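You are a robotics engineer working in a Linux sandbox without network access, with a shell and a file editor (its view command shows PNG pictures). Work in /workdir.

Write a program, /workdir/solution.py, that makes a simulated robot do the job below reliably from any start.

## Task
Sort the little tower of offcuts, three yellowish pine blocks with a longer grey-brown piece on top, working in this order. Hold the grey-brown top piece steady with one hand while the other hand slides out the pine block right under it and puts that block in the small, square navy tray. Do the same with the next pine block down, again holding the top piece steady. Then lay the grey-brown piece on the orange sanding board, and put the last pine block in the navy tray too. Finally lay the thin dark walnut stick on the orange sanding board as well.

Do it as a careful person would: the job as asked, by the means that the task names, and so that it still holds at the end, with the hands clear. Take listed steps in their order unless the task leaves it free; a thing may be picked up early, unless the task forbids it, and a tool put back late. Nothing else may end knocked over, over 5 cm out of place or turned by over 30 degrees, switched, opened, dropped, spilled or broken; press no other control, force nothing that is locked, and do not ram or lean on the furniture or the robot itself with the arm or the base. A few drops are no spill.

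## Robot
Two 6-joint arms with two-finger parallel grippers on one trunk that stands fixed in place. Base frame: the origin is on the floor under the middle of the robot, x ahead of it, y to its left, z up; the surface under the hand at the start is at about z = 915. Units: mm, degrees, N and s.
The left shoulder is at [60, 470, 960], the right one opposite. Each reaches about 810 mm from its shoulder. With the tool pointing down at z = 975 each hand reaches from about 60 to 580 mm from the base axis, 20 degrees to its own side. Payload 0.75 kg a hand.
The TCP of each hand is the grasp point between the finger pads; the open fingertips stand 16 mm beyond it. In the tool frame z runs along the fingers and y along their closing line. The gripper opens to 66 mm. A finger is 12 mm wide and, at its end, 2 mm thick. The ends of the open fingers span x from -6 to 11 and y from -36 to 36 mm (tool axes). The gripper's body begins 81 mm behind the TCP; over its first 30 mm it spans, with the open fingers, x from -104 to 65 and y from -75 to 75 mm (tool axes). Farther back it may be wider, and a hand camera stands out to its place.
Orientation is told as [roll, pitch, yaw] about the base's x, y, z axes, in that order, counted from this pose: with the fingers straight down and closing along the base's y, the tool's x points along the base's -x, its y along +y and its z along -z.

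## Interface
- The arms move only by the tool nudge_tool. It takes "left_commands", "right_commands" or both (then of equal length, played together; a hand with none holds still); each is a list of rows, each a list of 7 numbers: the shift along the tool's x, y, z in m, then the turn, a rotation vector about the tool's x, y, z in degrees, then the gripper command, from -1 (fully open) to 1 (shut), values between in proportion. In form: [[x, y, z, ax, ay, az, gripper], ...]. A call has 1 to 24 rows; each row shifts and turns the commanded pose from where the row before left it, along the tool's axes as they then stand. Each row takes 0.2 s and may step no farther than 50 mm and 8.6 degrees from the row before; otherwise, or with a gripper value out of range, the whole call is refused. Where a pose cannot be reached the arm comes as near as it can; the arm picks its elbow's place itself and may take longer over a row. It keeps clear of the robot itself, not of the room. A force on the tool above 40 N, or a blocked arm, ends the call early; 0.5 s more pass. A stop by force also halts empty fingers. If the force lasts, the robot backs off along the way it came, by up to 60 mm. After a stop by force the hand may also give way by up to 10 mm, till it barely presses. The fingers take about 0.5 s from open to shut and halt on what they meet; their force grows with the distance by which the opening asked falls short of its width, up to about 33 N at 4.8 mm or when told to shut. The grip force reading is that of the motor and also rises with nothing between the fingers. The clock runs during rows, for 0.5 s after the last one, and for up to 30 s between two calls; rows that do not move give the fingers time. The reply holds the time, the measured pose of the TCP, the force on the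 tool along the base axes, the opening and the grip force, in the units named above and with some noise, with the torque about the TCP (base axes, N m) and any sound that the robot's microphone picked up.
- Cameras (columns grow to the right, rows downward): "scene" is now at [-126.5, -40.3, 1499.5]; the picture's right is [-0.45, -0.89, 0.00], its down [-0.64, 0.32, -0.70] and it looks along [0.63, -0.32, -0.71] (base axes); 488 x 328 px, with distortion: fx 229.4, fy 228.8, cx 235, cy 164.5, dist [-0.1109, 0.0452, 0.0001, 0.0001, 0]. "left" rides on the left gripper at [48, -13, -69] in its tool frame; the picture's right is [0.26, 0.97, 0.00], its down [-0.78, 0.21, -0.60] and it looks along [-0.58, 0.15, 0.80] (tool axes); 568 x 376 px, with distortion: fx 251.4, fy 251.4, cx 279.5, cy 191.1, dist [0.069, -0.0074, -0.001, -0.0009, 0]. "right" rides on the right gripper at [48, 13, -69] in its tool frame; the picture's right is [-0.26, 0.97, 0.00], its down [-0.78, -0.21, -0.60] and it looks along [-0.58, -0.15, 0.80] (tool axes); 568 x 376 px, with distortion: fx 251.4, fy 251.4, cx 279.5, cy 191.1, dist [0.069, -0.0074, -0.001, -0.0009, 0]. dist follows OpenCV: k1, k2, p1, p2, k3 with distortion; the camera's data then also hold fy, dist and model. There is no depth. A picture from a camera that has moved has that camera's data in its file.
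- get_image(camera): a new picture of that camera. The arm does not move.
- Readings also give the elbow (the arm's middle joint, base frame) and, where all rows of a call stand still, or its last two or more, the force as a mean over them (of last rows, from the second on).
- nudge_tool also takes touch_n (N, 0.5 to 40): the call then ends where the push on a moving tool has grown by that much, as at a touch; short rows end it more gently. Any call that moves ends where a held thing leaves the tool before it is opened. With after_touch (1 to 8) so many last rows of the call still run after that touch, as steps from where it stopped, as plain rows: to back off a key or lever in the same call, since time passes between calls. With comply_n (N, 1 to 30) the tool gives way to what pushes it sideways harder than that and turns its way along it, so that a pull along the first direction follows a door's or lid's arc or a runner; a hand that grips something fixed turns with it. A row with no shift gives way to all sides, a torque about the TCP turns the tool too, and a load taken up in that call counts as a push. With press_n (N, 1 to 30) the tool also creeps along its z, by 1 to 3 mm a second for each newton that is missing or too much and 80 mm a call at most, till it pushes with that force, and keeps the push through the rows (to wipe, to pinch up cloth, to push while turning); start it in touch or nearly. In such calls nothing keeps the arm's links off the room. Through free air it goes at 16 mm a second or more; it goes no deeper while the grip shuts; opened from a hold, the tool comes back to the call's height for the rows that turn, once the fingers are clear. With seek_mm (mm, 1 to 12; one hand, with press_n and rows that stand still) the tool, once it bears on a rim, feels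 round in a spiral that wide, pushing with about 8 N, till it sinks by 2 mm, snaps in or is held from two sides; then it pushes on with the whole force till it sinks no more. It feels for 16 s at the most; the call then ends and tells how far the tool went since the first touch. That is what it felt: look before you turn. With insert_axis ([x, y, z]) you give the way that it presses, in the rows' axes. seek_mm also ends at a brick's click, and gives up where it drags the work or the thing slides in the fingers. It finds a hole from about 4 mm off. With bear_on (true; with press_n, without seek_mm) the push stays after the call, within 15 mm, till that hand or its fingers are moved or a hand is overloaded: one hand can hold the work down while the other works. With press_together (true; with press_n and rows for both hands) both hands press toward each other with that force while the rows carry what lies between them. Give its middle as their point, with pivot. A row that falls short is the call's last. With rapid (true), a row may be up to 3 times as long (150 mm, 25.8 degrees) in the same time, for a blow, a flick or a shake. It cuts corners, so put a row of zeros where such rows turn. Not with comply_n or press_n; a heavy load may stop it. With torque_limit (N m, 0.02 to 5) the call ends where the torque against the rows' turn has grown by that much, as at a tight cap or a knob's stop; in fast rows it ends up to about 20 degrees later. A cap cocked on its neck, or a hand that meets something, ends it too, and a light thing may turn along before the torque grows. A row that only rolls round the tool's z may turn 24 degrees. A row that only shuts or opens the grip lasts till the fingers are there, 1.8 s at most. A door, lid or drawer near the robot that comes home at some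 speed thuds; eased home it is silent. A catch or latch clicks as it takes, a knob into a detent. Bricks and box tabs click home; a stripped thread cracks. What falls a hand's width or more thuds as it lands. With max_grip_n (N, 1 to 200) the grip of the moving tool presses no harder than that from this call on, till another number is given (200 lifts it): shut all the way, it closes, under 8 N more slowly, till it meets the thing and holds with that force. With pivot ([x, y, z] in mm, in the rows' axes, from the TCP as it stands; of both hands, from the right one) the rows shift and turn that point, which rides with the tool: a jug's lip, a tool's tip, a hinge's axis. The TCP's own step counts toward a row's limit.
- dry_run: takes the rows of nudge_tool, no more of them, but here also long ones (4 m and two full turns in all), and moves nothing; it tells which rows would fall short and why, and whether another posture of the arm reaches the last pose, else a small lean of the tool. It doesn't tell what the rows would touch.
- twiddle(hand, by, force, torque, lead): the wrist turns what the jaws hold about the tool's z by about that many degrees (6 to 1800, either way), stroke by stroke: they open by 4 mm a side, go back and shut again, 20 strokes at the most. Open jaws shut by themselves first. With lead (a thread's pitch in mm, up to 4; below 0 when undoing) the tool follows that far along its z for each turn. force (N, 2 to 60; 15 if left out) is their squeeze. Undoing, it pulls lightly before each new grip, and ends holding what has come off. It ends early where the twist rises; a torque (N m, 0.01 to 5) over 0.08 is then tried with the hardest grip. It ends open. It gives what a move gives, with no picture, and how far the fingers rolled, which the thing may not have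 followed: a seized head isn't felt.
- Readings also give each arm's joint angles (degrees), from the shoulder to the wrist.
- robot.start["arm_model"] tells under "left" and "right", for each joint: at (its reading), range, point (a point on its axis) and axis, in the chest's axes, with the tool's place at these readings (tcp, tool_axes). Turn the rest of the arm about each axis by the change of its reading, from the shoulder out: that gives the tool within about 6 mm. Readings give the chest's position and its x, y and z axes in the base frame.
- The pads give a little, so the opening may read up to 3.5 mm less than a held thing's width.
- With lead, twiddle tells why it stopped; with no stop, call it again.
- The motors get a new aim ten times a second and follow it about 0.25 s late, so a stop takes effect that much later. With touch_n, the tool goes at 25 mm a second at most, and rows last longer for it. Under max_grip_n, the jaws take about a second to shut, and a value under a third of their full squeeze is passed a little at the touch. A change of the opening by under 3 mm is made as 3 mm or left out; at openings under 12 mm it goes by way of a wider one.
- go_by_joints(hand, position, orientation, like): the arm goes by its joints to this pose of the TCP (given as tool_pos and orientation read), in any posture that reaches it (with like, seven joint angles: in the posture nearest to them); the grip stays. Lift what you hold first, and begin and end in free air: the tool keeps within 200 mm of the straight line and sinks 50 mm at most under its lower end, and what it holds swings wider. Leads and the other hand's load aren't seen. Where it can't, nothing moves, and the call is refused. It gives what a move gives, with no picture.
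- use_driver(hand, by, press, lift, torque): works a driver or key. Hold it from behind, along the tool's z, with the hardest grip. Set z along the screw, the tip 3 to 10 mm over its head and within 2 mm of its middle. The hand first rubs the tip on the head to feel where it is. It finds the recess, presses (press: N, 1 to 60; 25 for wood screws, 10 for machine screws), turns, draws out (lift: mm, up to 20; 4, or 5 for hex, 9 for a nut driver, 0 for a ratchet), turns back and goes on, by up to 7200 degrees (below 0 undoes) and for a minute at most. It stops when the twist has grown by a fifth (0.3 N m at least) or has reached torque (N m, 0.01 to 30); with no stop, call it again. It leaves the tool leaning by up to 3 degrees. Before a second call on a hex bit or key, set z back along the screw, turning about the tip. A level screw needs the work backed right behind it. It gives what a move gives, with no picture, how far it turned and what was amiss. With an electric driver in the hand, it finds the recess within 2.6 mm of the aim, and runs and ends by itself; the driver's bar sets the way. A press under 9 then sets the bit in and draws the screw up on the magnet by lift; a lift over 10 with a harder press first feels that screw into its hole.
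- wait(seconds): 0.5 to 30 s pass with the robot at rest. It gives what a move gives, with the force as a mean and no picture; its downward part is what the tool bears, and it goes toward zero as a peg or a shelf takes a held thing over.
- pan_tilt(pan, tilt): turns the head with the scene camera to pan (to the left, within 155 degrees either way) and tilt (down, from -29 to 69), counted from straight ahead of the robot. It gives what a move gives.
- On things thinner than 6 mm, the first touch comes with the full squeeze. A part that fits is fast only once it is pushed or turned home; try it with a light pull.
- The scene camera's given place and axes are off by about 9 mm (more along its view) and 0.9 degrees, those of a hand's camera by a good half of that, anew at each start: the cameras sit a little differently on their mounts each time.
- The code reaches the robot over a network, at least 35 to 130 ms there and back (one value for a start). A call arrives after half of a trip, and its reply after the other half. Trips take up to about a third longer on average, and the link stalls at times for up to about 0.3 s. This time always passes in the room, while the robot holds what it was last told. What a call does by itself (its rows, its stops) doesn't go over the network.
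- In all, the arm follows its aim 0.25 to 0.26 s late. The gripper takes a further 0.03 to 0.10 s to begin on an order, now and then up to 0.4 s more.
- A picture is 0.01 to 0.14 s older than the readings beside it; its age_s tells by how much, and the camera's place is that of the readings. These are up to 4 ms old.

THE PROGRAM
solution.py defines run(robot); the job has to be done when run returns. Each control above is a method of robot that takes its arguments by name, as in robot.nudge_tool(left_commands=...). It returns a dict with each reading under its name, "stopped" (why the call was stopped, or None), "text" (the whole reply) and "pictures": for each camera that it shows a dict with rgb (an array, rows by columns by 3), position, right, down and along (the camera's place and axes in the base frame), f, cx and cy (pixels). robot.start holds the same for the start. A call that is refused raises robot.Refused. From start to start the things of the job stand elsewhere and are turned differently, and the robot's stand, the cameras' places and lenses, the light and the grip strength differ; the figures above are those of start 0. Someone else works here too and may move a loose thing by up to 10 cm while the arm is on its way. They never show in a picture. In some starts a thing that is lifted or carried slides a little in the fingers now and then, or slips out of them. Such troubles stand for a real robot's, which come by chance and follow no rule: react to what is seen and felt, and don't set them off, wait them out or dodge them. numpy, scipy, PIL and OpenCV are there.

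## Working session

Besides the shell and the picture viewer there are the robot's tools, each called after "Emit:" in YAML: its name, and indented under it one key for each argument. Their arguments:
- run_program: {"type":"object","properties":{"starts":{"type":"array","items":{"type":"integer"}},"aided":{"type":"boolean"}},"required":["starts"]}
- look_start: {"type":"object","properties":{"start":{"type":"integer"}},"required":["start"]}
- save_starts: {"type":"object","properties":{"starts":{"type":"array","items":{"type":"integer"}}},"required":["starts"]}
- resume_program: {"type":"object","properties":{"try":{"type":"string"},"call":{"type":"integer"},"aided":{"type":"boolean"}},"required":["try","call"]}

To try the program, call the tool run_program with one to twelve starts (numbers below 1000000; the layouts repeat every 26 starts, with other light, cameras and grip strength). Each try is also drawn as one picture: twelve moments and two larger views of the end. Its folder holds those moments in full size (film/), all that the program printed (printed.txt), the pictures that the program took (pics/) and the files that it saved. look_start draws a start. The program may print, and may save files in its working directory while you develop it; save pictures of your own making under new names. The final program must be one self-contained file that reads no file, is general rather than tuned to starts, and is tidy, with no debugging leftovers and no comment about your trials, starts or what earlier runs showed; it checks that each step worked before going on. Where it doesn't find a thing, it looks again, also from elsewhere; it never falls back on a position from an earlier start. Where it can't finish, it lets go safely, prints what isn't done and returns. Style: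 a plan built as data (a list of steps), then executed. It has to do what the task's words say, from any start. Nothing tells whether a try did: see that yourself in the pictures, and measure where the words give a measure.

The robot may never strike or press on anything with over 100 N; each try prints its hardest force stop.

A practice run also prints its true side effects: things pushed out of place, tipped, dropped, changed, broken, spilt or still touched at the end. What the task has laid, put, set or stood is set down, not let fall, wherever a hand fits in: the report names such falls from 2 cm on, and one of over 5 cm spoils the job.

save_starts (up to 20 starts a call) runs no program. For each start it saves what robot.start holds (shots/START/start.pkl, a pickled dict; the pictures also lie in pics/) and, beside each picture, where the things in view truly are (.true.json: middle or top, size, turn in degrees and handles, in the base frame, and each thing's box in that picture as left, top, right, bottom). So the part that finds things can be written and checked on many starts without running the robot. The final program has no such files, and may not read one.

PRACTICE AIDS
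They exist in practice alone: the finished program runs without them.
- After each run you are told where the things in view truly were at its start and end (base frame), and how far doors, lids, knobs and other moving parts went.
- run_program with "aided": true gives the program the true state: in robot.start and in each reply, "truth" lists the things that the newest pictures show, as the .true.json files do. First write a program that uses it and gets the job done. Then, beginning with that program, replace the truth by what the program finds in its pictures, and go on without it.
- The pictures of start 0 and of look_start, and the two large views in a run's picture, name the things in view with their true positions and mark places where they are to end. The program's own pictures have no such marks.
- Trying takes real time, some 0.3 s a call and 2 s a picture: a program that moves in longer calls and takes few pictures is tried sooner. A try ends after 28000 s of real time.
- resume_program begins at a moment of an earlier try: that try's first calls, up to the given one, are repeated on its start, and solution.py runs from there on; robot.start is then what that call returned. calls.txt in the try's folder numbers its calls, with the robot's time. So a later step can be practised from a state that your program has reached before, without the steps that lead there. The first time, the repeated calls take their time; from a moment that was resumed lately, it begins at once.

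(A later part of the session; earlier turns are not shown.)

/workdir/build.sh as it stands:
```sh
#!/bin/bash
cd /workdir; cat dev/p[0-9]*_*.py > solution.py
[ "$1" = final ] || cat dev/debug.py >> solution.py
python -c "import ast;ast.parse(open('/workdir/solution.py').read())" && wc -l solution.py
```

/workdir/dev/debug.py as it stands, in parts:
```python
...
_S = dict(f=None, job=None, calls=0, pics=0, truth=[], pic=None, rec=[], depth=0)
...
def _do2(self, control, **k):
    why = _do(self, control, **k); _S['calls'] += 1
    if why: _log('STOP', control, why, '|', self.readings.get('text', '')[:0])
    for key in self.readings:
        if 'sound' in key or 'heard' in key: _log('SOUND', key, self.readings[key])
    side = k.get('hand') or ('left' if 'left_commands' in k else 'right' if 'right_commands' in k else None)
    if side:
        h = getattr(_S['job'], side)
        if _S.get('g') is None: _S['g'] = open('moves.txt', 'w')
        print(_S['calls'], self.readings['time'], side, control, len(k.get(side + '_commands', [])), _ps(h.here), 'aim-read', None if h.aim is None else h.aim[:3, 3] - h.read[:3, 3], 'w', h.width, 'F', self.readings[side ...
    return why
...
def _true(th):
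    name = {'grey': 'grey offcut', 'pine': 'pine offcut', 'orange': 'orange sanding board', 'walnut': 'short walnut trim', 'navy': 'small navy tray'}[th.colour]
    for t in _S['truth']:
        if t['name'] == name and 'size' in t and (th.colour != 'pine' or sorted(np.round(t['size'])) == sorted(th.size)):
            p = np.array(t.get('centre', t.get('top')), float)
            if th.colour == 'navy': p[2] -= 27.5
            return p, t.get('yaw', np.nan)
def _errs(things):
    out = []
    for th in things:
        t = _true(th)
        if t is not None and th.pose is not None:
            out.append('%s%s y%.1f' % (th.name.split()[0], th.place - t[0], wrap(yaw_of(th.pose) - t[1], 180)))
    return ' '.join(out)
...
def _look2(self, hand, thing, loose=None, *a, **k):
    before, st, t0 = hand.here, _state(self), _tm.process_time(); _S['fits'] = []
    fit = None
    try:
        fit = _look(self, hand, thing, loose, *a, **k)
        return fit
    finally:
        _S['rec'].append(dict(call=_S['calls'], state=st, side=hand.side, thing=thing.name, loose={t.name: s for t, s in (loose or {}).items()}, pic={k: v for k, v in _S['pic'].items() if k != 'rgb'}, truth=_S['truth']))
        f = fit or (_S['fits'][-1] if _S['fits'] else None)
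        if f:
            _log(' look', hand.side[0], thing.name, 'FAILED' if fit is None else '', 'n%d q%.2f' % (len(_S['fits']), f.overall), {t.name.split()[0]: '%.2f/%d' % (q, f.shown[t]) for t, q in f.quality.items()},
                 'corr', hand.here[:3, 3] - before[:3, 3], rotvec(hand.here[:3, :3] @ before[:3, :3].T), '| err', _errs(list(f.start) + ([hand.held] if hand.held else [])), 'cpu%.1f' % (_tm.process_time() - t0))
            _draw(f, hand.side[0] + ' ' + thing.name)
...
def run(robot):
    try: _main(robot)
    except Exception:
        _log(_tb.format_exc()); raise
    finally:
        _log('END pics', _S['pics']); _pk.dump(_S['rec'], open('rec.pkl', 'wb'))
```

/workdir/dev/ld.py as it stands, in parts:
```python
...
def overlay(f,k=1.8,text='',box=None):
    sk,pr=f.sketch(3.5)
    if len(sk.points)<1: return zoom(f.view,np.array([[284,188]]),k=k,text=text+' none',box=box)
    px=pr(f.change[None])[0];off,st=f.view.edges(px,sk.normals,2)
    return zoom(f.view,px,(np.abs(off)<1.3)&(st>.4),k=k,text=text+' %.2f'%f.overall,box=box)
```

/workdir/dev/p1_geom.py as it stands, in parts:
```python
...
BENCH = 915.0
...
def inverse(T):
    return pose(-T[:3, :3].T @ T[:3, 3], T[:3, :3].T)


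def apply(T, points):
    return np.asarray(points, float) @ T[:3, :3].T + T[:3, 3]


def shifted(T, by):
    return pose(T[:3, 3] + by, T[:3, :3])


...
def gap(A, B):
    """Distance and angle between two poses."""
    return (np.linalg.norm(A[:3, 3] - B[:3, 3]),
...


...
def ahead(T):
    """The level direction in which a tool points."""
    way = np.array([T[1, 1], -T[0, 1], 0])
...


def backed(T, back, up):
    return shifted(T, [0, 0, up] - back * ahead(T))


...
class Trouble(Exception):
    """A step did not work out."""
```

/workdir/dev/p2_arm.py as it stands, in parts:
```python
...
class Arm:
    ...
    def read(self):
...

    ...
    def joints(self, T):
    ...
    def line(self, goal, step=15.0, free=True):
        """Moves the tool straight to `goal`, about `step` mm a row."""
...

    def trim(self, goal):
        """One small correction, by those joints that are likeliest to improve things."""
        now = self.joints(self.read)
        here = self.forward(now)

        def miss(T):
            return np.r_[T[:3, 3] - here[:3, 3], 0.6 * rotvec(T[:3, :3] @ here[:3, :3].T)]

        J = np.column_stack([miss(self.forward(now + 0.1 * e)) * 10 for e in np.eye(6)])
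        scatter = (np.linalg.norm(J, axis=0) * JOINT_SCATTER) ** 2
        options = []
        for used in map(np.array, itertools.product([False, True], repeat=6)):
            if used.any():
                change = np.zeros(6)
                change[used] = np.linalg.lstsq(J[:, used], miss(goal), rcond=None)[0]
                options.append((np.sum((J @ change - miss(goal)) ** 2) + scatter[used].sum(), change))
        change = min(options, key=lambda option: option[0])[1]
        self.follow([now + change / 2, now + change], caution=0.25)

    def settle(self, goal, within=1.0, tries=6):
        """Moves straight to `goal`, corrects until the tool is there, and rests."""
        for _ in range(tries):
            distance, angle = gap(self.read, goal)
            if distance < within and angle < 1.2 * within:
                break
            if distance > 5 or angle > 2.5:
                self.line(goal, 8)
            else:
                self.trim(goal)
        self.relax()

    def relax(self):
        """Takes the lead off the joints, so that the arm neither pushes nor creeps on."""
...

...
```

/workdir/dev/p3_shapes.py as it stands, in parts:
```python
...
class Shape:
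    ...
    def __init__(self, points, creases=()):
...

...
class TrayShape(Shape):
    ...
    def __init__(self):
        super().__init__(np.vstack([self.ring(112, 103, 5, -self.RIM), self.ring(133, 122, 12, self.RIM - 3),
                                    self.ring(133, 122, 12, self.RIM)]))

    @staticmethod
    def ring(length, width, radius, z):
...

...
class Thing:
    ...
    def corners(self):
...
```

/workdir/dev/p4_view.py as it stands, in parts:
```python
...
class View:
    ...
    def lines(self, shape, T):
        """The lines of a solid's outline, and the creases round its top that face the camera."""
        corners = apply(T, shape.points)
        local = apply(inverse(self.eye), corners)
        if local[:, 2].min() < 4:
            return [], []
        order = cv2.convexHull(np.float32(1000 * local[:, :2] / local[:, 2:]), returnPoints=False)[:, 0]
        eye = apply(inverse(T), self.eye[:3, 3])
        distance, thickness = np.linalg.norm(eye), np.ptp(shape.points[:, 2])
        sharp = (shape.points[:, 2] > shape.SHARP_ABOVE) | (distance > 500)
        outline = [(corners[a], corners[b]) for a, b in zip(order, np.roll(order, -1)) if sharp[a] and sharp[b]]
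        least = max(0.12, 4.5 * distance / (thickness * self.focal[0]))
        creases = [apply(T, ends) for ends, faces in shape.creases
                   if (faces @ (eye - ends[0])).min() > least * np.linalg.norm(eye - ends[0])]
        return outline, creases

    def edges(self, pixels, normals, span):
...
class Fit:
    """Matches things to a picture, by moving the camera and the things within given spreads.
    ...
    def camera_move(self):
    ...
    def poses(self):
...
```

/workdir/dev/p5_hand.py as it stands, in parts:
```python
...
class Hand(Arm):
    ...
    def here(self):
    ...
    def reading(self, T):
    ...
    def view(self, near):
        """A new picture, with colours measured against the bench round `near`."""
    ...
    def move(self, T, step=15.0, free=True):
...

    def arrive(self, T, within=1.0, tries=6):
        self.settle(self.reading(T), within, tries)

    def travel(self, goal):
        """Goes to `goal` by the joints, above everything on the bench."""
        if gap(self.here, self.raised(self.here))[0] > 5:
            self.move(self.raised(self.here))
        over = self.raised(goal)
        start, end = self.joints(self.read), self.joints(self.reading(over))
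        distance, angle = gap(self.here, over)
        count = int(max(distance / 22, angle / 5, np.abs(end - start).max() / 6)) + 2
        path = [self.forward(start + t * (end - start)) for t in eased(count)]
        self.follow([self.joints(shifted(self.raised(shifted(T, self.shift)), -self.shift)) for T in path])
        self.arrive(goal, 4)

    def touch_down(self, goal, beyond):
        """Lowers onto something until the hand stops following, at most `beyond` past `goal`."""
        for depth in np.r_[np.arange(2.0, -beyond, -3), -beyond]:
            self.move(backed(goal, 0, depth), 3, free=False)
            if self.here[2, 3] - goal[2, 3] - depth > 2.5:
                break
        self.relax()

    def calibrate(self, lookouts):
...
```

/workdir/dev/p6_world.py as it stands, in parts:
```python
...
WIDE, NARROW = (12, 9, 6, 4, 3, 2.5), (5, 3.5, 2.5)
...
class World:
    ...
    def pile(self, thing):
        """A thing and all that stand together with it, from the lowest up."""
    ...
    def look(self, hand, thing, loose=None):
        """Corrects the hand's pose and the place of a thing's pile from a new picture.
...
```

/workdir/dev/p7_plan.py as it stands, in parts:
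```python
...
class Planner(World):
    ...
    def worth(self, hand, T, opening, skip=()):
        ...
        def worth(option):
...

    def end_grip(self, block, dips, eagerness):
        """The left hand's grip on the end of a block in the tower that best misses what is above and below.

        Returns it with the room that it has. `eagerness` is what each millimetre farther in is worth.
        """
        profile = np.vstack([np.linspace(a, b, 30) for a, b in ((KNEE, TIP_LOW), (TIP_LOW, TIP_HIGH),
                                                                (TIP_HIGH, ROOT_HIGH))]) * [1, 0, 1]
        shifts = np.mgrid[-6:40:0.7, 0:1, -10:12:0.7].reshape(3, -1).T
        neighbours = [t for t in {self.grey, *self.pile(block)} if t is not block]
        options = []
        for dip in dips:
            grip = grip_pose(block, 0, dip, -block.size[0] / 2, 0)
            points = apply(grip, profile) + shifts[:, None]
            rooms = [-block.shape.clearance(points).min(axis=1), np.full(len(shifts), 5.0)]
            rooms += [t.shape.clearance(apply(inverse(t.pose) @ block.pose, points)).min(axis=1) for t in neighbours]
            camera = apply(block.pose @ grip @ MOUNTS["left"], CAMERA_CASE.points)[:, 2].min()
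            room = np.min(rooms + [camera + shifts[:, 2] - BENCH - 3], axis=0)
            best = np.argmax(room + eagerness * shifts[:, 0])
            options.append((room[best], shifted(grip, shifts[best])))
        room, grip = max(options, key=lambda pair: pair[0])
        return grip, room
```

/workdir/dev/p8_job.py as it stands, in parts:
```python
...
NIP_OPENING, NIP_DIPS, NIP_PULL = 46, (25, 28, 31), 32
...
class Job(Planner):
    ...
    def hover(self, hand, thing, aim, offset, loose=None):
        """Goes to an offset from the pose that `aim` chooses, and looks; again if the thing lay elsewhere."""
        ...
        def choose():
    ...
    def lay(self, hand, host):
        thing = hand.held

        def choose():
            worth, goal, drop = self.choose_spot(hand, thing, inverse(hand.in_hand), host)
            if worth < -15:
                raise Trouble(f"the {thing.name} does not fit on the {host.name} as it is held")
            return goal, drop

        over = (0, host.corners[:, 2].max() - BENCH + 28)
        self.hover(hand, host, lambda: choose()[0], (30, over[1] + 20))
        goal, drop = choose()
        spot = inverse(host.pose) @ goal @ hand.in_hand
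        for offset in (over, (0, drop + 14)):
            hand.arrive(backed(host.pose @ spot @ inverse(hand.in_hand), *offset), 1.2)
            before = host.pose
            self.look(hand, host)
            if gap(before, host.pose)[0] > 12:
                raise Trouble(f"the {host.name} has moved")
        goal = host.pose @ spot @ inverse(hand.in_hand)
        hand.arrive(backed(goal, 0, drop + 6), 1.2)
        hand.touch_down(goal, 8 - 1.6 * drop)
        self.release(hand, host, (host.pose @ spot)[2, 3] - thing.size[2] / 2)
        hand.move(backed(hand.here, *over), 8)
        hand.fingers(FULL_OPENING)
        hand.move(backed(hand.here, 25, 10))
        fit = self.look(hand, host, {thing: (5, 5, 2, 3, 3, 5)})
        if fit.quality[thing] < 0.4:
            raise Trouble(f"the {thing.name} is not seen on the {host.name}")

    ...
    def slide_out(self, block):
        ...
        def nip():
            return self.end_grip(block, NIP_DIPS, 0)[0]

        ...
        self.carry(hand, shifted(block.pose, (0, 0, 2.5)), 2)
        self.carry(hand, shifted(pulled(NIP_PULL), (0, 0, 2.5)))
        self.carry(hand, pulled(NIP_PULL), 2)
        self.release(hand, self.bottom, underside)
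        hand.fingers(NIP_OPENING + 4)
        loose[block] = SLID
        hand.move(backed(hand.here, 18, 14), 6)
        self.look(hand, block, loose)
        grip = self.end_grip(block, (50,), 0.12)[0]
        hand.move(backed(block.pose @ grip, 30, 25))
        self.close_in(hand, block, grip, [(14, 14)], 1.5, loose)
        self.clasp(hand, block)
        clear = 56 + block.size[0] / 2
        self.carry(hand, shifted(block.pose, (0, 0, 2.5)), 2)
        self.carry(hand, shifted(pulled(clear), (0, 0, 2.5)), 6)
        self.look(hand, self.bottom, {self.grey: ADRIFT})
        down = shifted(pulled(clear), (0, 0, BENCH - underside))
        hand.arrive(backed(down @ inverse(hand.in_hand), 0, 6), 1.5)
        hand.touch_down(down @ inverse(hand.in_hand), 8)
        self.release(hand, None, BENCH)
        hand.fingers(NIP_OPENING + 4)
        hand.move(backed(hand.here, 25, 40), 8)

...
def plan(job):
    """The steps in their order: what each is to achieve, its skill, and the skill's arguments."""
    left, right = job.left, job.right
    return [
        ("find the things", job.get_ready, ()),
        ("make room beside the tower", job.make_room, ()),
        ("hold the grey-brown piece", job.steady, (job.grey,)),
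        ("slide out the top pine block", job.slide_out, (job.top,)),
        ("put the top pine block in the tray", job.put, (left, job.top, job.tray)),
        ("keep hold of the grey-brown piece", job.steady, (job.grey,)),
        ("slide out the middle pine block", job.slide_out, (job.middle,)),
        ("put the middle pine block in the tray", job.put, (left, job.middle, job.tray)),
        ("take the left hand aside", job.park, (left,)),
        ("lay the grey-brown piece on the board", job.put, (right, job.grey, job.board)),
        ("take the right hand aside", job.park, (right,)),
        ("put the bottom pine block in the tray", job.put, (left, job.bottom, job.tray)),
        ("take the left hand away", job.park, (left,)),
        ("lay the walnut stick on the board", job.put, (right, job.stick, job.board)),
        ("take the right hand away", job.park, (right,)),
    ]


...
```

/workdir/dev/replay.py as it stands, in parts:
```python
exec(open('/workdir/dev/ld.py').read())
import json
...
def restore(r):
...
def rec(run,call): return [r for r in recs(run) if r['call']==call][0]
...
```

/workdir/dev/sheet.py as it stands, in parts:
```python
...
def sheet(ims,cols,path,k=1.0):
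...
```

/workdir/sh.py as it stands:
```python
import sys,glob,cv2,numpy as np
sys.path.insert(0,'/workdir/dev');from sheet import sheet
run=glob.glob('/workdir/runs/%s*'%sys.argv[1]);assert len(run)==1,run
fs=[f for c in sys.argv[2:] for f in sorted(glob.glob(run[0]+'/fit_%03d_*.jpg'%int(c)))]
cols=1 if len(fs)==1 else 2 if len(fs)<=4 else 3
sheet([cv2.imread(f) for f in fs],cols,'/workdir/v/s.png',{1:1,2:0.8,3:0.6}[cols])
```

View /workdir/v/s.png

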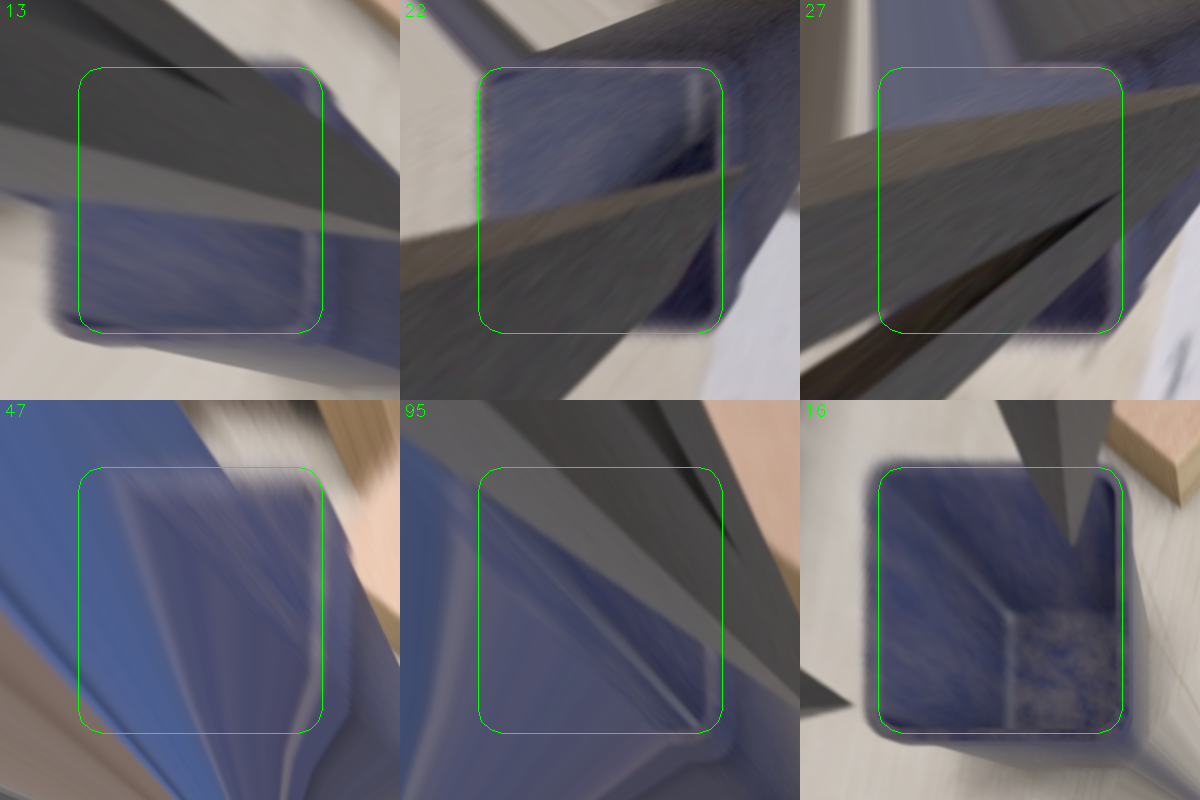

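```bash
cd /workdir; cat > dev/ed.py <<'EOF'
def sub(f,a,b):
    f='/workdir/dev/'+{'1':'p1_geom','2':'p2_arm','3':'p3_shapes','4':'p4_view','5':'p5_hand','6':'p6_world','7':'p7_plan','8':'p8_job','9':'p9_steps','d':'debug'}[str(f)]+'.py'
    s=open(f).read(); assert s.count(a)==1,(f,a,s.count(a)); open(f,'w').write(s.replace(a,b))
EOF
python - <<'EOF'
exec(open('/workdir/dev/ed.py').read())
sub(1,'''def backed(T, back, up):
    return shifted(T, [0, 0, up] - back * ahead(T))
''','''def backed(T, back, up, leftward=0):
    x, y, _ = ahead(T)
    return shifted(T, [-back * x - leftward * y, -back * y + leftward * x, up])
''')
sub(3,'''        super().__init__(np.vstack([self.ring(112, 103, 5, -self.RIM), self.ring(133, 122, 12, self.RIM - 3),
                                    self.ring(133, 122, 12, self.RIM)]))
''','''        lip, (x, y, z) = np.array([66.5, 61, self.RIM - 3]), np.eye(3)
        creases = [(np.array([side + z, side + z]) * lip + np.outer([1, -1], run * (lip - 12)), np.array([side, z]))
                   for side, run in ((x, y), (-x, y), (y, x), (-y, x))]
        super().__init__(np.vstack([self.ring(112, 103, 5, -self.RIM), self.ring(133, 122, 12, self.RIM - 3),
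                                    self.ring(133, 122, 12, self.RIM)]), creases)
''')
sub(4,'''        creases = [apply(T, ends) for ends, faces in shape.creases
                   if (faces @ (eye - ends[0])).min() > least * np.linalg.norm(eye - ends[0])]
''','''        creases = [apply(T, ends) for ends, faces in shape.creases
                   if (faces @ (eye - ends[0])).min() > least * np.linalg.norm(eye - ends[0])
                   and not (sharp.all() and shape.SHARP_ABOVE > 0)]
''')
sub(2,'''    def trim(self, goal):
''','''    def trim(self, goal, slack):
''')
sub(2,'''np.r_[T[:3, 3] - here[:3, 3], 0.6''','''np.r_[(T[:3, 3] - here[:3, 3]) / [1, 1, slack], 0.6''')
sub(2,'''    def settle(self, goal, within=1.0, tries=6):
        """Moves straight to `goal`, corrects until the tool is there, and rests."""
        for _ in range(tries):
            distance, angle = gap(self.read, goal)
            if distance < within and angle < 1.2 * within:
                break
            if distance > 5 or angle > 2.5:
                self.line(goal, 8)
            else:
                self.trim(goal)
''','''    def settle(self, goal, within, slack):
        """Moves straight to `goal`, corrects until the tool is there, and rests. Height has `slack` times the play."""
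        for _ in range(6):
            distance, angle = np.linalg.norm((self.read - goal)[:3, 3] / [1, 1, slack]), gap(self.read, goal)[1]
            if distance < within and angle < 1.2 * within:
                break
            if distance > 5 or angle > 2.5:
                self.line(goal, 8)
            else:
                self.trim(goal, slack)
''')
sub(5,'''    def arrive(self, T, within=1.0, tries=6):
        self.settle(self.reading(T), within, tries)
''','''    def arrive(self, T, within=1.0, slack=1.0):
        self.settle(self.reading(T), within, slack)
''')
sub(5,'''        self.arrive(goal, 4)
''','''        self.arrive(goal, 4, 2)
''')
sub(5,'''        """Lowers onto something until the hand stops following, at most `beyond` past `goal`."""
        for depth in np.r_[np.arange(2.0, -beyond, -3), -beyond]:
            self.move(backed(goal, 0, depth), 3, free=False)
            if self.here[2, 3] - goal[2, 3] - depth > 2.5:
                break
        self.relax()
''','''        """Lowers gently, aiming `beyond` past `goal`; returns how high above it the hand has come to rest."""
        self.move(backed(goal, 0, -beyond), 2.5, free=False)
        self.relax()
        return self.here[2, 3] - goal[2, 3]
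''')
sub(7,'''    def end_grip(self, block, dips, eagerness):''','''    def end_grip(self, block, dips, eagerness, lowest):''')
sub(7,'''Returns it with the room that it has. `eagerness` is what each millimetre farther in is worth.
''','''Returns it with the room that it has. `eagerness` is what each millimetre farther in is worth,
        and `lowest` is the least height of the fingertips above the block's underside.
''')
sub(7,"0:1, -10:12:0.7]","0:1, lowest:12:0.7]")
sub(8,"self.end_grip(block, NIP_DIPS, 0)[0]","self.end_grip(block, NIP_DIPS, 0, -10)[0]")
sub(8,"self.end_grip(block, (50,), 0.12)[0]","self.end_grip(block, (50,), 0.12, 1)[0]")
sub(8,'''        hand.arrive(backed(down @ inverse(hand.in_hand), 0, 6), 1.5)
        hand.touch_down(down @ inverse(hand.in_hand), 8)
''','''        hand.touch_down(down @ inverse(hand.in_hand), 5)
''')
sub(8,'''        over = (0, host.corners[:, 2].max() - BENCH + 28)
        self.hover(hand, host, lambda: choose()[0], (30, over[1] + 20))
        goal, drop = choose()
        spot = inverse(host.pose) @ goal @ hand.in_hand
        for offset in (over, (0, drop + 14)):
            hand.arrive(backed(host.pose @ spot @ inverse(hand.in_hand), *offset), 1.2)
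            before = host.pose
            self.look(hand, host)
            if gap(before, host.pose)[0] > 12:
                raise Trouble(f"the {host.name} has moved")
        goal = host.pose @ spot @ inverse(hand.in_hand)
        hand.arrive(backed(goal, 0, drop + 6), 1.2)
        hand.touch_down(goal, 8 - 1.6 * drop)
''','''        rise = max(t.corners[:, 2].max() for t in self.pile(host)) - BENCH
        over = (0, rise + 15)
        self.hover(hand, host, lambda: choose()[0], (85, rise + 40, 45 if hand is self.left else -45))
        goal, drop = choose()
        spot = inverse(host.pose) @ goal @ hand.in_hand
        hand.arrive(backed(goal, *over), 2, 3)
        before = host.pose
        self.look(hand, host)
        if gap(before, host.pose)[0] > 12:
            raise Trouble(f"the {host.name} has moved")
        goal = host.pose @ spot @ inverse(hand.in_hand)
        hand.arrive(backed(goal, *over), 1.5, 4)
        hand.arrive(backed(goal, 0, drop + 10), 2, 3)
        hand.touch_down(goal, 5 - 1.2 * drop)
''')
sub(8,'''        hand.move(backed(hand.here, 25, 10))
        fit =''','''        hand.arrive(backed(hand.here, 40, 30), 4)
        fit =''')
sub('d',"""        if t['name'] == name and 'size' in t and (""","""        if t['name'] == name and 'centre' in t and (""")
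sub('d',"""            if th.colour == 'navy': p[2] -= 27.5
""","")
sub('d',"""        if _S.get('g') is None:""","""        if h.aim is not None: _S.setdefault('j', []).append(dict(call=_S['calls'], side=side, q=h.joints(h.read), aim=h.joints(h.aim), way=h.way.copy(), learned=h.learned.copy(), rows=len(k.get(side + '_commands', [])), held=bool(h.held), both={s: self.readings[s + '_joint angles'] for s in ('left', 'right')}))
        if _S.get('g') is None:""")
sub('d',"""_pk.dump(_S['rec'], open('rec.pkl', 'wb'))""","""_pk.dump(_S['rec'], open('rec.pkl', 'wb')); _pk.dump(_S.get('j'), open('joints.pkl', 'wb'))""")
sub('d',"""{t.name.split()[0]: '%.2f/%d' % (q, f.shown[t]) for t, q in f.quality.items()}""","""' '.join('%s%.2f/%d' % (t.name[:3], q, f.shown[t]) for t, q in f.quality.items())""")
sub('d',"""_errs(list(f.start) + ([hand.held] if hand.held else [])), 'cpu%.1f' % (_tm.process_time() - t0))""","""_errs(list(dict.fromkeys([g[0][0] for g in f.groups if g[0]] + ([hand.held] if hand.held else [])))))""")
sub('d',"th.name.split()[0], th.place","th.name[:3], th.place")
EOF
cat > /tmp/a.py <<'EOF'
exec(open('/workdir/dev/replay.py').read())
r=rec('010',16)
for blurs in (WIDE,WIDE+(2.5,2.5,2.5)):
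  for seed in range(3):
    j,h,t,l=restore(r);v=h.view(t.place)
    f=Fit(v,h.here[:3,3],h.doubt,[([t],(16,16,0,0,0,2.4))],[]).run(blurs,seed)
    print(f.change,round(f.overall,2),round(f.merit,2),f.poses[t][:3,3],(f.camera_move@h.here)[:3,3])
sheet([overlay(f,k=2.3,box=(130,0,300,200))],1,'/workdir/v/s.png')
EOF
python /tmp/a.py; ./build.sh
```

```text
[-0.9  0.1  4.8  0.7 -0.6  0.4 -3.6 -8.8  0.   0.   0.   1. ] 0.79 0.72 [538.6  25.  942.5] [ 482.2   83.4 1030.9]
[-0.1  0.3  2.4 -0.5  0.4  0.2 -3.1 -0.9  0.   0.   0.   0.5] 0.76 0.7 [546.5  25.9 942.5] [ 481.5   83.3 1033.2]
[-0.1  0.3  2.4 -0.5  0.4  0.2 -3.1 -0.9  0.   0.   0.   0.5] 0.76 0.7 [546.5  25.8 942.5] [ 481.5   83.3 1033.3]
[-0.1  0.3  2.4 -0.5  0.4  0.2 -3.1 -0.9  0.   0.   0.   0.5] 0.76 0.7 [546.5  25.8 942.5] [ 481.5   83.3 1033.3]
[-0.1  0.3  2.4 -0.5  0.4  0.2 -3.1 -0.9  0.   0.   0.   0.5] 0.76 0.7 [546.5  25.9 942.5] [ 481.5   83.3 1033.3]
[-0.1  0.3  2.4 -0.5  0.4  0.2 -3.1 -0.9  0.   0.   0.   0.5] 0.76 0.7 [546.5  25.9 942.5] [ 481.5   83.3 1033.3]
1487 solution.py
```

Emit:
run_program:
  starts: [0,1]
  aided: true

```text
start 0: the program ran to its end; ended at 456 s after 295 calls; force stops 0; side effects: none; picture: runs/011_start0/film.png
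truly, at the start (base frame, mm): grey offcut middle [370.0, -50.0, 966.0], turned -90.0 degrees; pine offcut middle [370.0, -50.0, 951.0], turned -90.0 degrees; pine offcut middle [370.0, -50.0, 934.0], turned -90.0 degrees; orange sanding board middle [550.0, -256.0, 924.0], turned -119.0 degrees; pine offcut middle [370.0, -50.0, 921.0], turned -90.0 degrees; short walnut trim middle [282.0, -185.0, 920.0], turned 79.0 degrees; drill chuck middle [422.0, 542.0, 1100.0], turned to 0.0 degrees (shut 0.0, open 360.0); trim router middle [350.0, 676.0, 1071.0], turned -78.0 degrees; router switch middle [297.0, 682.0, 1023.0], slid to 0.0 (shut 0.0, open 12.0); cordless drill middle [501.0, 584.0, 1048.0], turned 28.0 degrees; pack two release button middle [463.0, 564.0, 948.0], slid to -0.0 (shut 0.0, open 4.0); battery pack middle [350.0, 676.0, 940.0], turned -78.0 degrees; thin side template middle [410.0, 292.0, 919.0], turned -94.0 degrees; battery pack middle [510.0, 589.0, 940.0], turned 28.0 degrees; brad nailer middle [659.0, 490.0, 1072.0], turned 115.0 degrees; nailer trigger middle [660.0, 488.0, 1081.0], slid to -0.0 (shut 0.0, open 7.0)
truly, at the end (base frame, mm): grey offcut middle [561.0, -230.0, 939.0], turned 159.0 degrees; pine offcut middle [546.0, 27.0, 928.0], turned -77.0 degrees; small navy tray top [545.0, 26.0, 918.0], turned 101.0 degrees; pine offcut middle [550.0, 14.0, 944.0], turned -73.0 degrees; orange sanding board middle [550.0, -256.0, 924.0], turned -119.0 degrees; pine offcut middle [550.0, 15.0, 958.0], turned -43.0 degrees; short walnut trim middle [540.0, -296.0, 938.0], turned -20.0 degrees; drill chuck middle [422.0, 542.0, 1100.0], turned to 0.0 degrees (shut 0.0, open 360.0); thin side template middle [410.0, 292.0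, 919.0], turned -94.0 degrees; drill trigger middle [483.0, 574.0, 1055.0], slid to -0.0 (shut 0.0, open 8.0); trim router middle [350.0, 676.0, 1071.0], turned -78.0 degrees; cordless drill middle [501.0, 584.0, 1048.0], turned 28.0 degrees; pack two release button middle [463.0, 564.0, 948.0], slid to -0.0 (shut 0.0, open 4.0); battery pack middle [350.0, 676.0, 940.0], turned -78.0 degrees; battery pack middle [510.0, 589.0, 940.0], turned 28.0 degrees; brad nailer middle [659.0, 490.0, 1072.0], turned 115.0 degrees
truly, parts that move: drill chuck turns from 0 (shut) to 360 (open) degrees: 0 at the start, 0 to 0 on the way, 0 at the end; router switch slides from 0 (shut) to 12 (open) mm: 0 at the start, 0 to 0 on the way, 0 at the end; pack two release button slides from 0 (shut) to 4 (open) mm: -0 at the start, -0 to -0 on the way, -0 at the end; nailer trigger slides from 0 (shut) to 7 (open) mm: -0 at the start, -0 to -0 on the way, -0 at the end; drill trigger slides from 0 (shut) to 8 (open) mm: -0 at the start, -0 to -0 on the way, -0 at the end; nailer safety nose slides from 0 (shut) to 6 (open) mm: -0 at the start, -0 to -0 on the way, -0 at the end; pack three release button slides from 0 (shut) to 4 (open) mm: -0 at the start, -0 to -0 on the way, -0 at the end
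The job is done.

start 1: the program ran to its end; ended at 390 s after 268 calls; force stops 0; side effects: pine offcut is still touched; picture: runs/011_start1/film.png
truly, at the start (base frame, mm): grey offcut middle [370.0, 50.0, 966.0], turned -90.0 degrees; pine offcut middle [370.0, 50.0, 951.0], turned -90.0 degrees; small navy tray top [518.0, 129.0, 918.0], turned -167.0 degrees; pine offcut middle [370.0, 50.0, 934.0], turned -90.0 degrees; orange sanding board middle [557.0, -156.0, 924.0], turned -14.0 degrees; pine offcut middle [370.0, 50.0, 921.0], turned -90.0 degrees; short walnut trim middle [394.0, -275.0, 920.0], turned 43.0 degrees; small navy tray middle [518.0, 129.0, 942.0], turned -167.0 degrees; thin side template middle [410.0, 392.0, 919.0], turned -94.0 degrees
truly, at the end (base frame, mm): grey offcut middle [536.0, -134.0, 939.0], turned -104.0 degrees; pine offcut middle [522.0, 126.0, 928.0], turned 14.0 degrees; small navy tray top [518.0, 128.0, 918.0], turned -167.0 degrees; pine offcut middle [521.0, 129.0, 944.0], turned -34.0 degrees; orange sanding board middle [557.0, -156.0, 924.0], turned -14.0 degrees; pine offcut middle [478.0, 203.0, 1047.0], turned -39.0 degrees; short walnut trim middle [394.0, -275.0, 920.0], turned 43.0 degrees; small navy tray middle [518.0, 128.0, 942.0], turned -167.0 degrees; thin side template middle [410.0, 392.0, 919.0], turned -94.0 degrees; nailer safety nose middle [700.0, 502.0, 1136.0], slid to -0.0 (shut 0.0, open 6.0); pack three release button middle [673.0, 560.0, 948.0], slid to -0.0 (shut 0.0, open 4.0); brad nailer middle [659.0, 589.0, 1072.0], turned 115.0 degrees
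truly, parts that move: nailer safety nose slides from 0 (shut) to 6 (open) mm: -0 at the start, -0 to -0 on the way, -0 at the end; pack three release button slides from 0 (shut) to 4 (open) mm: -0 at the start, -0 to -0 on the way, -0 at the end; drill chuck turns from 0 (shut) to 360 (open) degrees: 0 at the start, 0 to 0 on the way, 0 at the end; drill trigger slides from 0 (shut) to 8 (open) mm: -0 at the start, -0 to -0 on the way, -0 at the end; pack two release button slides from 0 (shut) to 4 (open) mm: -0 at the start, -0 to -0 on the way, -0 at the end; nailer trigger slides from 0 (shut) to 7 (open) mm: -0 at the start, -0 to -0 on the way, -0 at the end
Stopped, because the left camera does not show the navy tray where it should be. Not done: put the bottom pine block in the tray; take the left hand away; lay the walnut stick on the board; take the right hand away
```

```bash
cd /workdir; grep -v "end_grip\|choose_grip" runs/011_start1/log.txt | cut -c1-200 | sed 's/ pine block//g; s/-brown piece//g' | tail -75
```

```text
[106 153s]   close_in left top    off [ 0.3 -0.2 -0. ] [-1.5  0.2 -0.3]
[107 155s]   clasp left top w 29.0 hand [376.  151.9 936.1] h-89.0 d63.4 r-0.1
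[109 159s] == lay left navy tray
[109 159s]   spot worth 3.9 [516.  131.9 939.1] h11.4 d63.4 r0.0 drop 0
[113 166s]    held top ['0.78'] moved [-0.2 -0.3 -0. ] [-0.1  0.4  0.3] w 29.0
[113 166s]  look l navy tray  n5 q0.83 nav0.83/78 corr [-7.5 -4.3 -4.5] [-0.2  2.1 -4.1] | err nav[ 11.8 -17.6   0.5] y-2.2 top[ 0.8 -6.5  3.9] y-2.9
[113 166s]   spot worth 4.3 [530.9 111.9 939.1] h10.3 d63.0 r0.1 drop 0
[116 170s]    held top ['0.79'] moved [ 0.1  0.1 -0.1] [-0.  -0.1 -0. ] w 29.0
[116 170s]  look l navy tray  n7 q0.64 nav0.64/101 corr [-0.4 -0.1 -0.5] [ 0.1  0.1 -0.1] | err nav[  3.5 -17.1   0.5] y-2.6 top[-0.1 -6.8  4.2] y-3.2
[116 170s]   spot worth 4.4 [522.5 112.3 939.2] h9.9 d63.1 r0.1 drop 0
[119 177s]    held top ['0.78'] moved [-0.4 -0.   0.4] [0.1 0.3 0. ] w 29.0
[119 177s]  look l navy tray  n2 q1.00 nav1.00/103 corr [ 1.4 -7.4 -6.5] [-1.2 -1.3 -0. ] | err nav[  3.4 -16.5   0.5] y-2.6 top[ -0.4 -14.2  -2.4] y-2.5
[125 186s]   touch_down   above goal [ 0.7 -0.3 -1.4] beyond 5.0
[131 195s]  look l navy tray  n1 q0.94 nav0.91/134 top0.99/82 corr [ 2.6  1.  -2.2] [ 0.9 -0.4 -0.1] | err nav[  2.  -16.8   0.5] y-2.5 top[  3.4 -16.   -2.9] y-2.0
[131 195s] == steady grey
[139 203s]    held grey ['0.65', '0.36'] moved [0. 0. 0.] [0. 0. 0.] w 38.9
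[139 203s]  look r bottom  n3 q0.95 bot0.96/22 mid0.90/8 corr [-0.1  0.2  0.1] [-0.  -0.1  0. ] | err bot[ 4.6 -2.2 -0. ] y0.5 gre[ 4.  -1.8  0.3] y0.4
[143 207s]    held grey ['0.65', '0.35'] moved [0. 0. 0.] [0. 0. 0.] w 38.9
[143 207s]  look r bottom  n3 q0.96 bot0.96/25 mid0.98/7 corr [-0.  -0.  -0.1] [-0.  -0.1  0. ] | err bot[ 4.6 -2.2 -0. ] y0.5 gre[ 4.  -1.3 -0.1] y0.6
[143 207s] == slide_out middle
[149 218s]  look l middle  n1 q0.72 bot0.00/0 mid0.77/38 gre0.69/65 corr [13.   7.3 14.3] [-1.  -2.   4.9] | err bot[ 4.1 -2.4 -0. ] y0.5 gre[ 4.3 -2.6  1.4] y1.2
[152 223s]  look l middle  n1 q0.86 bot0.88/40 mid0.80/31 gre0.88/74 corr [0.4 4.4 0.9] [0.5 0.2 0.9] | err bot[ 4.  -3.2 -0. ] y0.2 gre[ 4.1 -3.7  0.5] y-0.1
[157 228s]  look l middle  n1 q0.77 bot0.92/41 mid0.91/38 gre0.67/108 corr [0.2 0.8 0.5] [ 0.1 -0.   0.3] | err bot[ 4.  -3.9 -0. ] y-0.1 gre[ 3.5 -2.9  1. ] y-0.1
[164 235s]  look l middle  n1 q0.79 bot0.94/42 mid0.92/38 gre0.69/110 corr [ 0.   0.2 -0.4] [0. 0. 0.] | err bot[ 4.  -4.2 -0. ] y-0.2 gre[ 3.5 -2.8  0.3] y-0.0
[164 235s]   close_in left middle     off [ 0.3  0.7 -0.7] [ 0.3 -0.5  1. ]
[165 236s]   clasp left middle w 29.0 hand [374.3  98.8 945.5] h-89.2 d28.3 r0.5
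[172 246s]  look l middle  n1 q0.81 bot0.72/19 gre0.77/61 mid0.91/45 corr [-0.4 -0.6  1.1] [ 0.4 -0.2 -0. ] | err bot[ 4.4 -3.9 -0. ] y-0.2 gre[ 3.7 -1.6 -0.2] y0.2 mid[ 4.5 -4.   0.5] y0.1
[176 251s]  look l middle  n1 q0.82 bot0.00/0 gre0.80/71 mid0.83/99 corr [-6.1 -1.5 -0.3] [-0.3  0.5 -0.8] | err bot[ 4.4 -3.9 -0. ] y-0.2 gre[ 4.1 -2.1  0.4] y0.2 mid[ 5.  -2.4  0.5] y0.3
[179 254s]  look l middle  n1 q0.82 bot0.00/0 gre0.86/88 mid0.80/118 corr [ 0.6  0.1 -0.9] [-0.1  0.2  0. ] | err bot[ 4.4 -3.9 -0. ] y-0.2 gre[ 3.8 -2.4  0.1] y0.6 mid[ 4.3 -2.   0.5] y0.5
[179 254s]   close_in left middle     off [ 0.8 -0.1 -1.2] [-0.1  0.2 -0.2]
[180 256s]   clasp left middle w 29.0 hand [373.5 113.4 944.5] h-91.8 d49.9 r-0.4
[183 260s]    held middle ['0.85'] moved [ 0.6 -0.2  0.3] [ 0.4 -0.4 -0.6] w 29.0
[183 260s]  look l bottom  n2 q0.84 bot0.00/0 gre0.84/49 corr [-0.3 -0.5  0.9] [-0.6 -0.1 -0.2] | err bot[ 4.4 -3.9 -0. ] y-0.2 gre[ 4.1 -2.  -0.4] y1.1 mid[ 3.5 -3.6  0.7] y-0.2
[185 264s]   touch_down   above goal [ 1.1 -1.3  2.1] beyond 5.0
[188 269s] == put left middle navy tray
[188 269s] == pick left middle navy tray
[194 276s]  look l middle  n1 q0.94 mid0.94/105 corr [-3.5 -2.6  2.6] [ 1.7  0.5 -0.4] | err mid[ 4.8 -2.6  0.5] y0.1
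[198 281s]  look l middle  n1 q0.77 mid0.77/147 corr [ 1.8  1.1 -3.4] [-0.6  0.   0.2] | err mid[ 4.2 -2.9  0.5] y0.0
[202 285s]  look l middle  n1 q0.74 mid0.74/188 corr [ 0.4  0.2 -0.8] [-0.3 -0.   0. ] | err mid[ 4.  -3.   0.5] y-0.0
[202 285s]   close_in left middle    off [ 0.9  0.2 -1.2] [-0.6 -0.2 -0.1]
[203 287s]   clasp left middle w 29.0 hand [377.7 144.7 935.1] h-90.1 d59.3 r0.2
[205 291s] == lay left navy tray
[205 291s]   spot worth 7.8 [524.9 111.5 955.9] h-43.9 d59.3 r0.0 drop 0
[209 296s]    held middle ['0.73'] moved [-0.1 -0.2  0.5] [ 0.  -0.   0.2] w 29.0
[209 296s]  look l navy tray  n2 q0.85 nav0.93/73 top0.76/71 corr [-0.  -6.  -8.4] [-2.2  0.4 -4.5] | err nav[  2.  -15.5   0.5] y-2.3 mid[ 8.4 -9.5 -5.2] y-2.9
[209 296s]   spot worth 7.4 [525.  111.9 955.4] h-38.1 d59.4 r-0.0 drop 0
[212 301s]    held middle ['0.69'] moved [-0.3 -0.1  0.1] [-0.2  0.3 -0.1] w 29.0
[212 301s]  look l navy tray  n2 q0.79 nav0.85/116 top0.00/10 corr [-1.4 -5.7 -1.8] [ 2.2  0.5 -0.3] | err nav[  2.2 -14.9   0.5] y-2.3 mid[  7.  -16.   -4.5] y-2.3
[218 310s]   touch_down   above goal [ 0.8 -0.6 -3.7] beyond 5.0
[224 318s]  look l navy tray  n1 q0.77 nav0.94/137 top0.17/56 mid0.90/69 corr [-0.8 -1.6  0.5] [ 0.9 -0.6  0.1] | err nav[  2.5 -14.6   0.5] y-2.4 mid[  4.4 -17.   -2.7] y-2.8
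[224 318s] == park left
[226 324s] == put right grey sanding board
[228 328s] == lay right sanding board
[228 328s]   spot worth 7.3 [ 532.7 -188.4  951.9] h76.2 d49.9 r0.0 drop 0
[232 334s]    held grey ['0.62', '0.13'] moved [0. 0. 0.] [0. 0. 0.] w 38.9
[232 334s]  look r sanding board  n7 q0.69 san0.69/148 corr [ 0.2 -2.9 -2.1] [-1.7 -0.4 -0.7] | err san[10.1  9.4  0. ] y-88.3 gre[ 5.2 -4.3  2.3] y-0.1
[232 334s]   spot worth 7.3 [ 532.4 -173.5  951.9] h77.5 d49.9 r0.0 drop 0
[235 341s]    held grey ['0.42', '0.08'] moved [0. 0. 0.] [0. 0. 0.] w 38.9
[235 341s]  look r sanding board  n3 q0.97 san0.97/38 corr [-0.1  0.1  0.2] [-1.3  0.3  1.1] | err san[10.1  9.4  0. ] y-88.6 gre[ 3.9 -4.8  1.4] y1.4
[240 348s]   touch_down   above goal [ 0.7  0.7 -0.4] beyond 5.0
[246 356s]  look r sanding board  n1 q0.80 san0.77/150 gre0.85/112 corr [3.3 5.  0.4] [0.9 0.7 0.1] | err san[8.8 7.3 0. ] y-88.7 gre[ 5.7 -4.2  3. ] y1.3
[246 356s] == park right
[248 362s] == put left bottom navy tray
[248 362s] == pick left bottom navy tray
[253 370s]  look l bottom  n1 q0.95 bot0.95/98 corr [-0.4 11.5 14. ] [0.4 0.  3.4] | err bot[ 4.4 -4.4 -0. ] y-0.3
[257 375s]  look l bottom  n1 q0.80 bot0.80/156 corr [ 1.4  0.9 -3.5] [-0.8 -0.2  0.1] | err bot[ 4.  -4.7 -0. ] y-0.4
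[261 379s]  look l bottom  n1 q0.79 bot0.79/198 corr [ 0.1  0.  -0.9] [-0.1  0.1  0.1] | err bot[ 3.9 -4.7 -0. ] y-0.4
[261 379s]   close_in left bottom    off [ 0.2  0.8 -1.2] [ 0.2 -0.3  0.4]
[262 381s]   clasp left bottom w 29.0 hand [373.8  46.4 935.2] h-90.1 d60.2 r0.3
[264 384s] == lay left navy tray
[264 384s]   spot worth 8.0 [524.5 112.7 969.6] h-37.8 d60.2 r0.0 drop 0
[268 390s]    held bottom ['0.72'] moved [-0.4 -0.2  0.6] [ 0.   0.2 -0.3] w 29.0
[268 390s]  look l navy tray FAILED n6 q0.42 nav0.95/71 top0.17/27 mid0.07/88 corr [0. 0. 0.] [0. 0. 0.] | err nav[  2.5 -14.6   0.5] y-2.4 bot[ 7.5 -3.9  3.5] y0.7
[268 390s] TROUBLE in lay left navy tray : the left camera does not show the navy tray where it should be
[268 390s] END pics 49
```

```bash
cd /workdir; grep -n "tray" runs/011_start1/log.txt | head -3 | cut -c1-200; python sh.py 011_start1 16 113 116 119 131 209 224 232 268
```

```text
7:[16 30s]  look l navy tray  n1 q0.78 nav0.78/137 corr [ 0.7 -0.2 -4.5] [-0.3  0.1 -0.3] | err nav[-3.1  2.7  0.5] y0.0
38:[90 133s] == put left top pine block navy tray
39:[90 133s] == pick left top pine block navy tray
```

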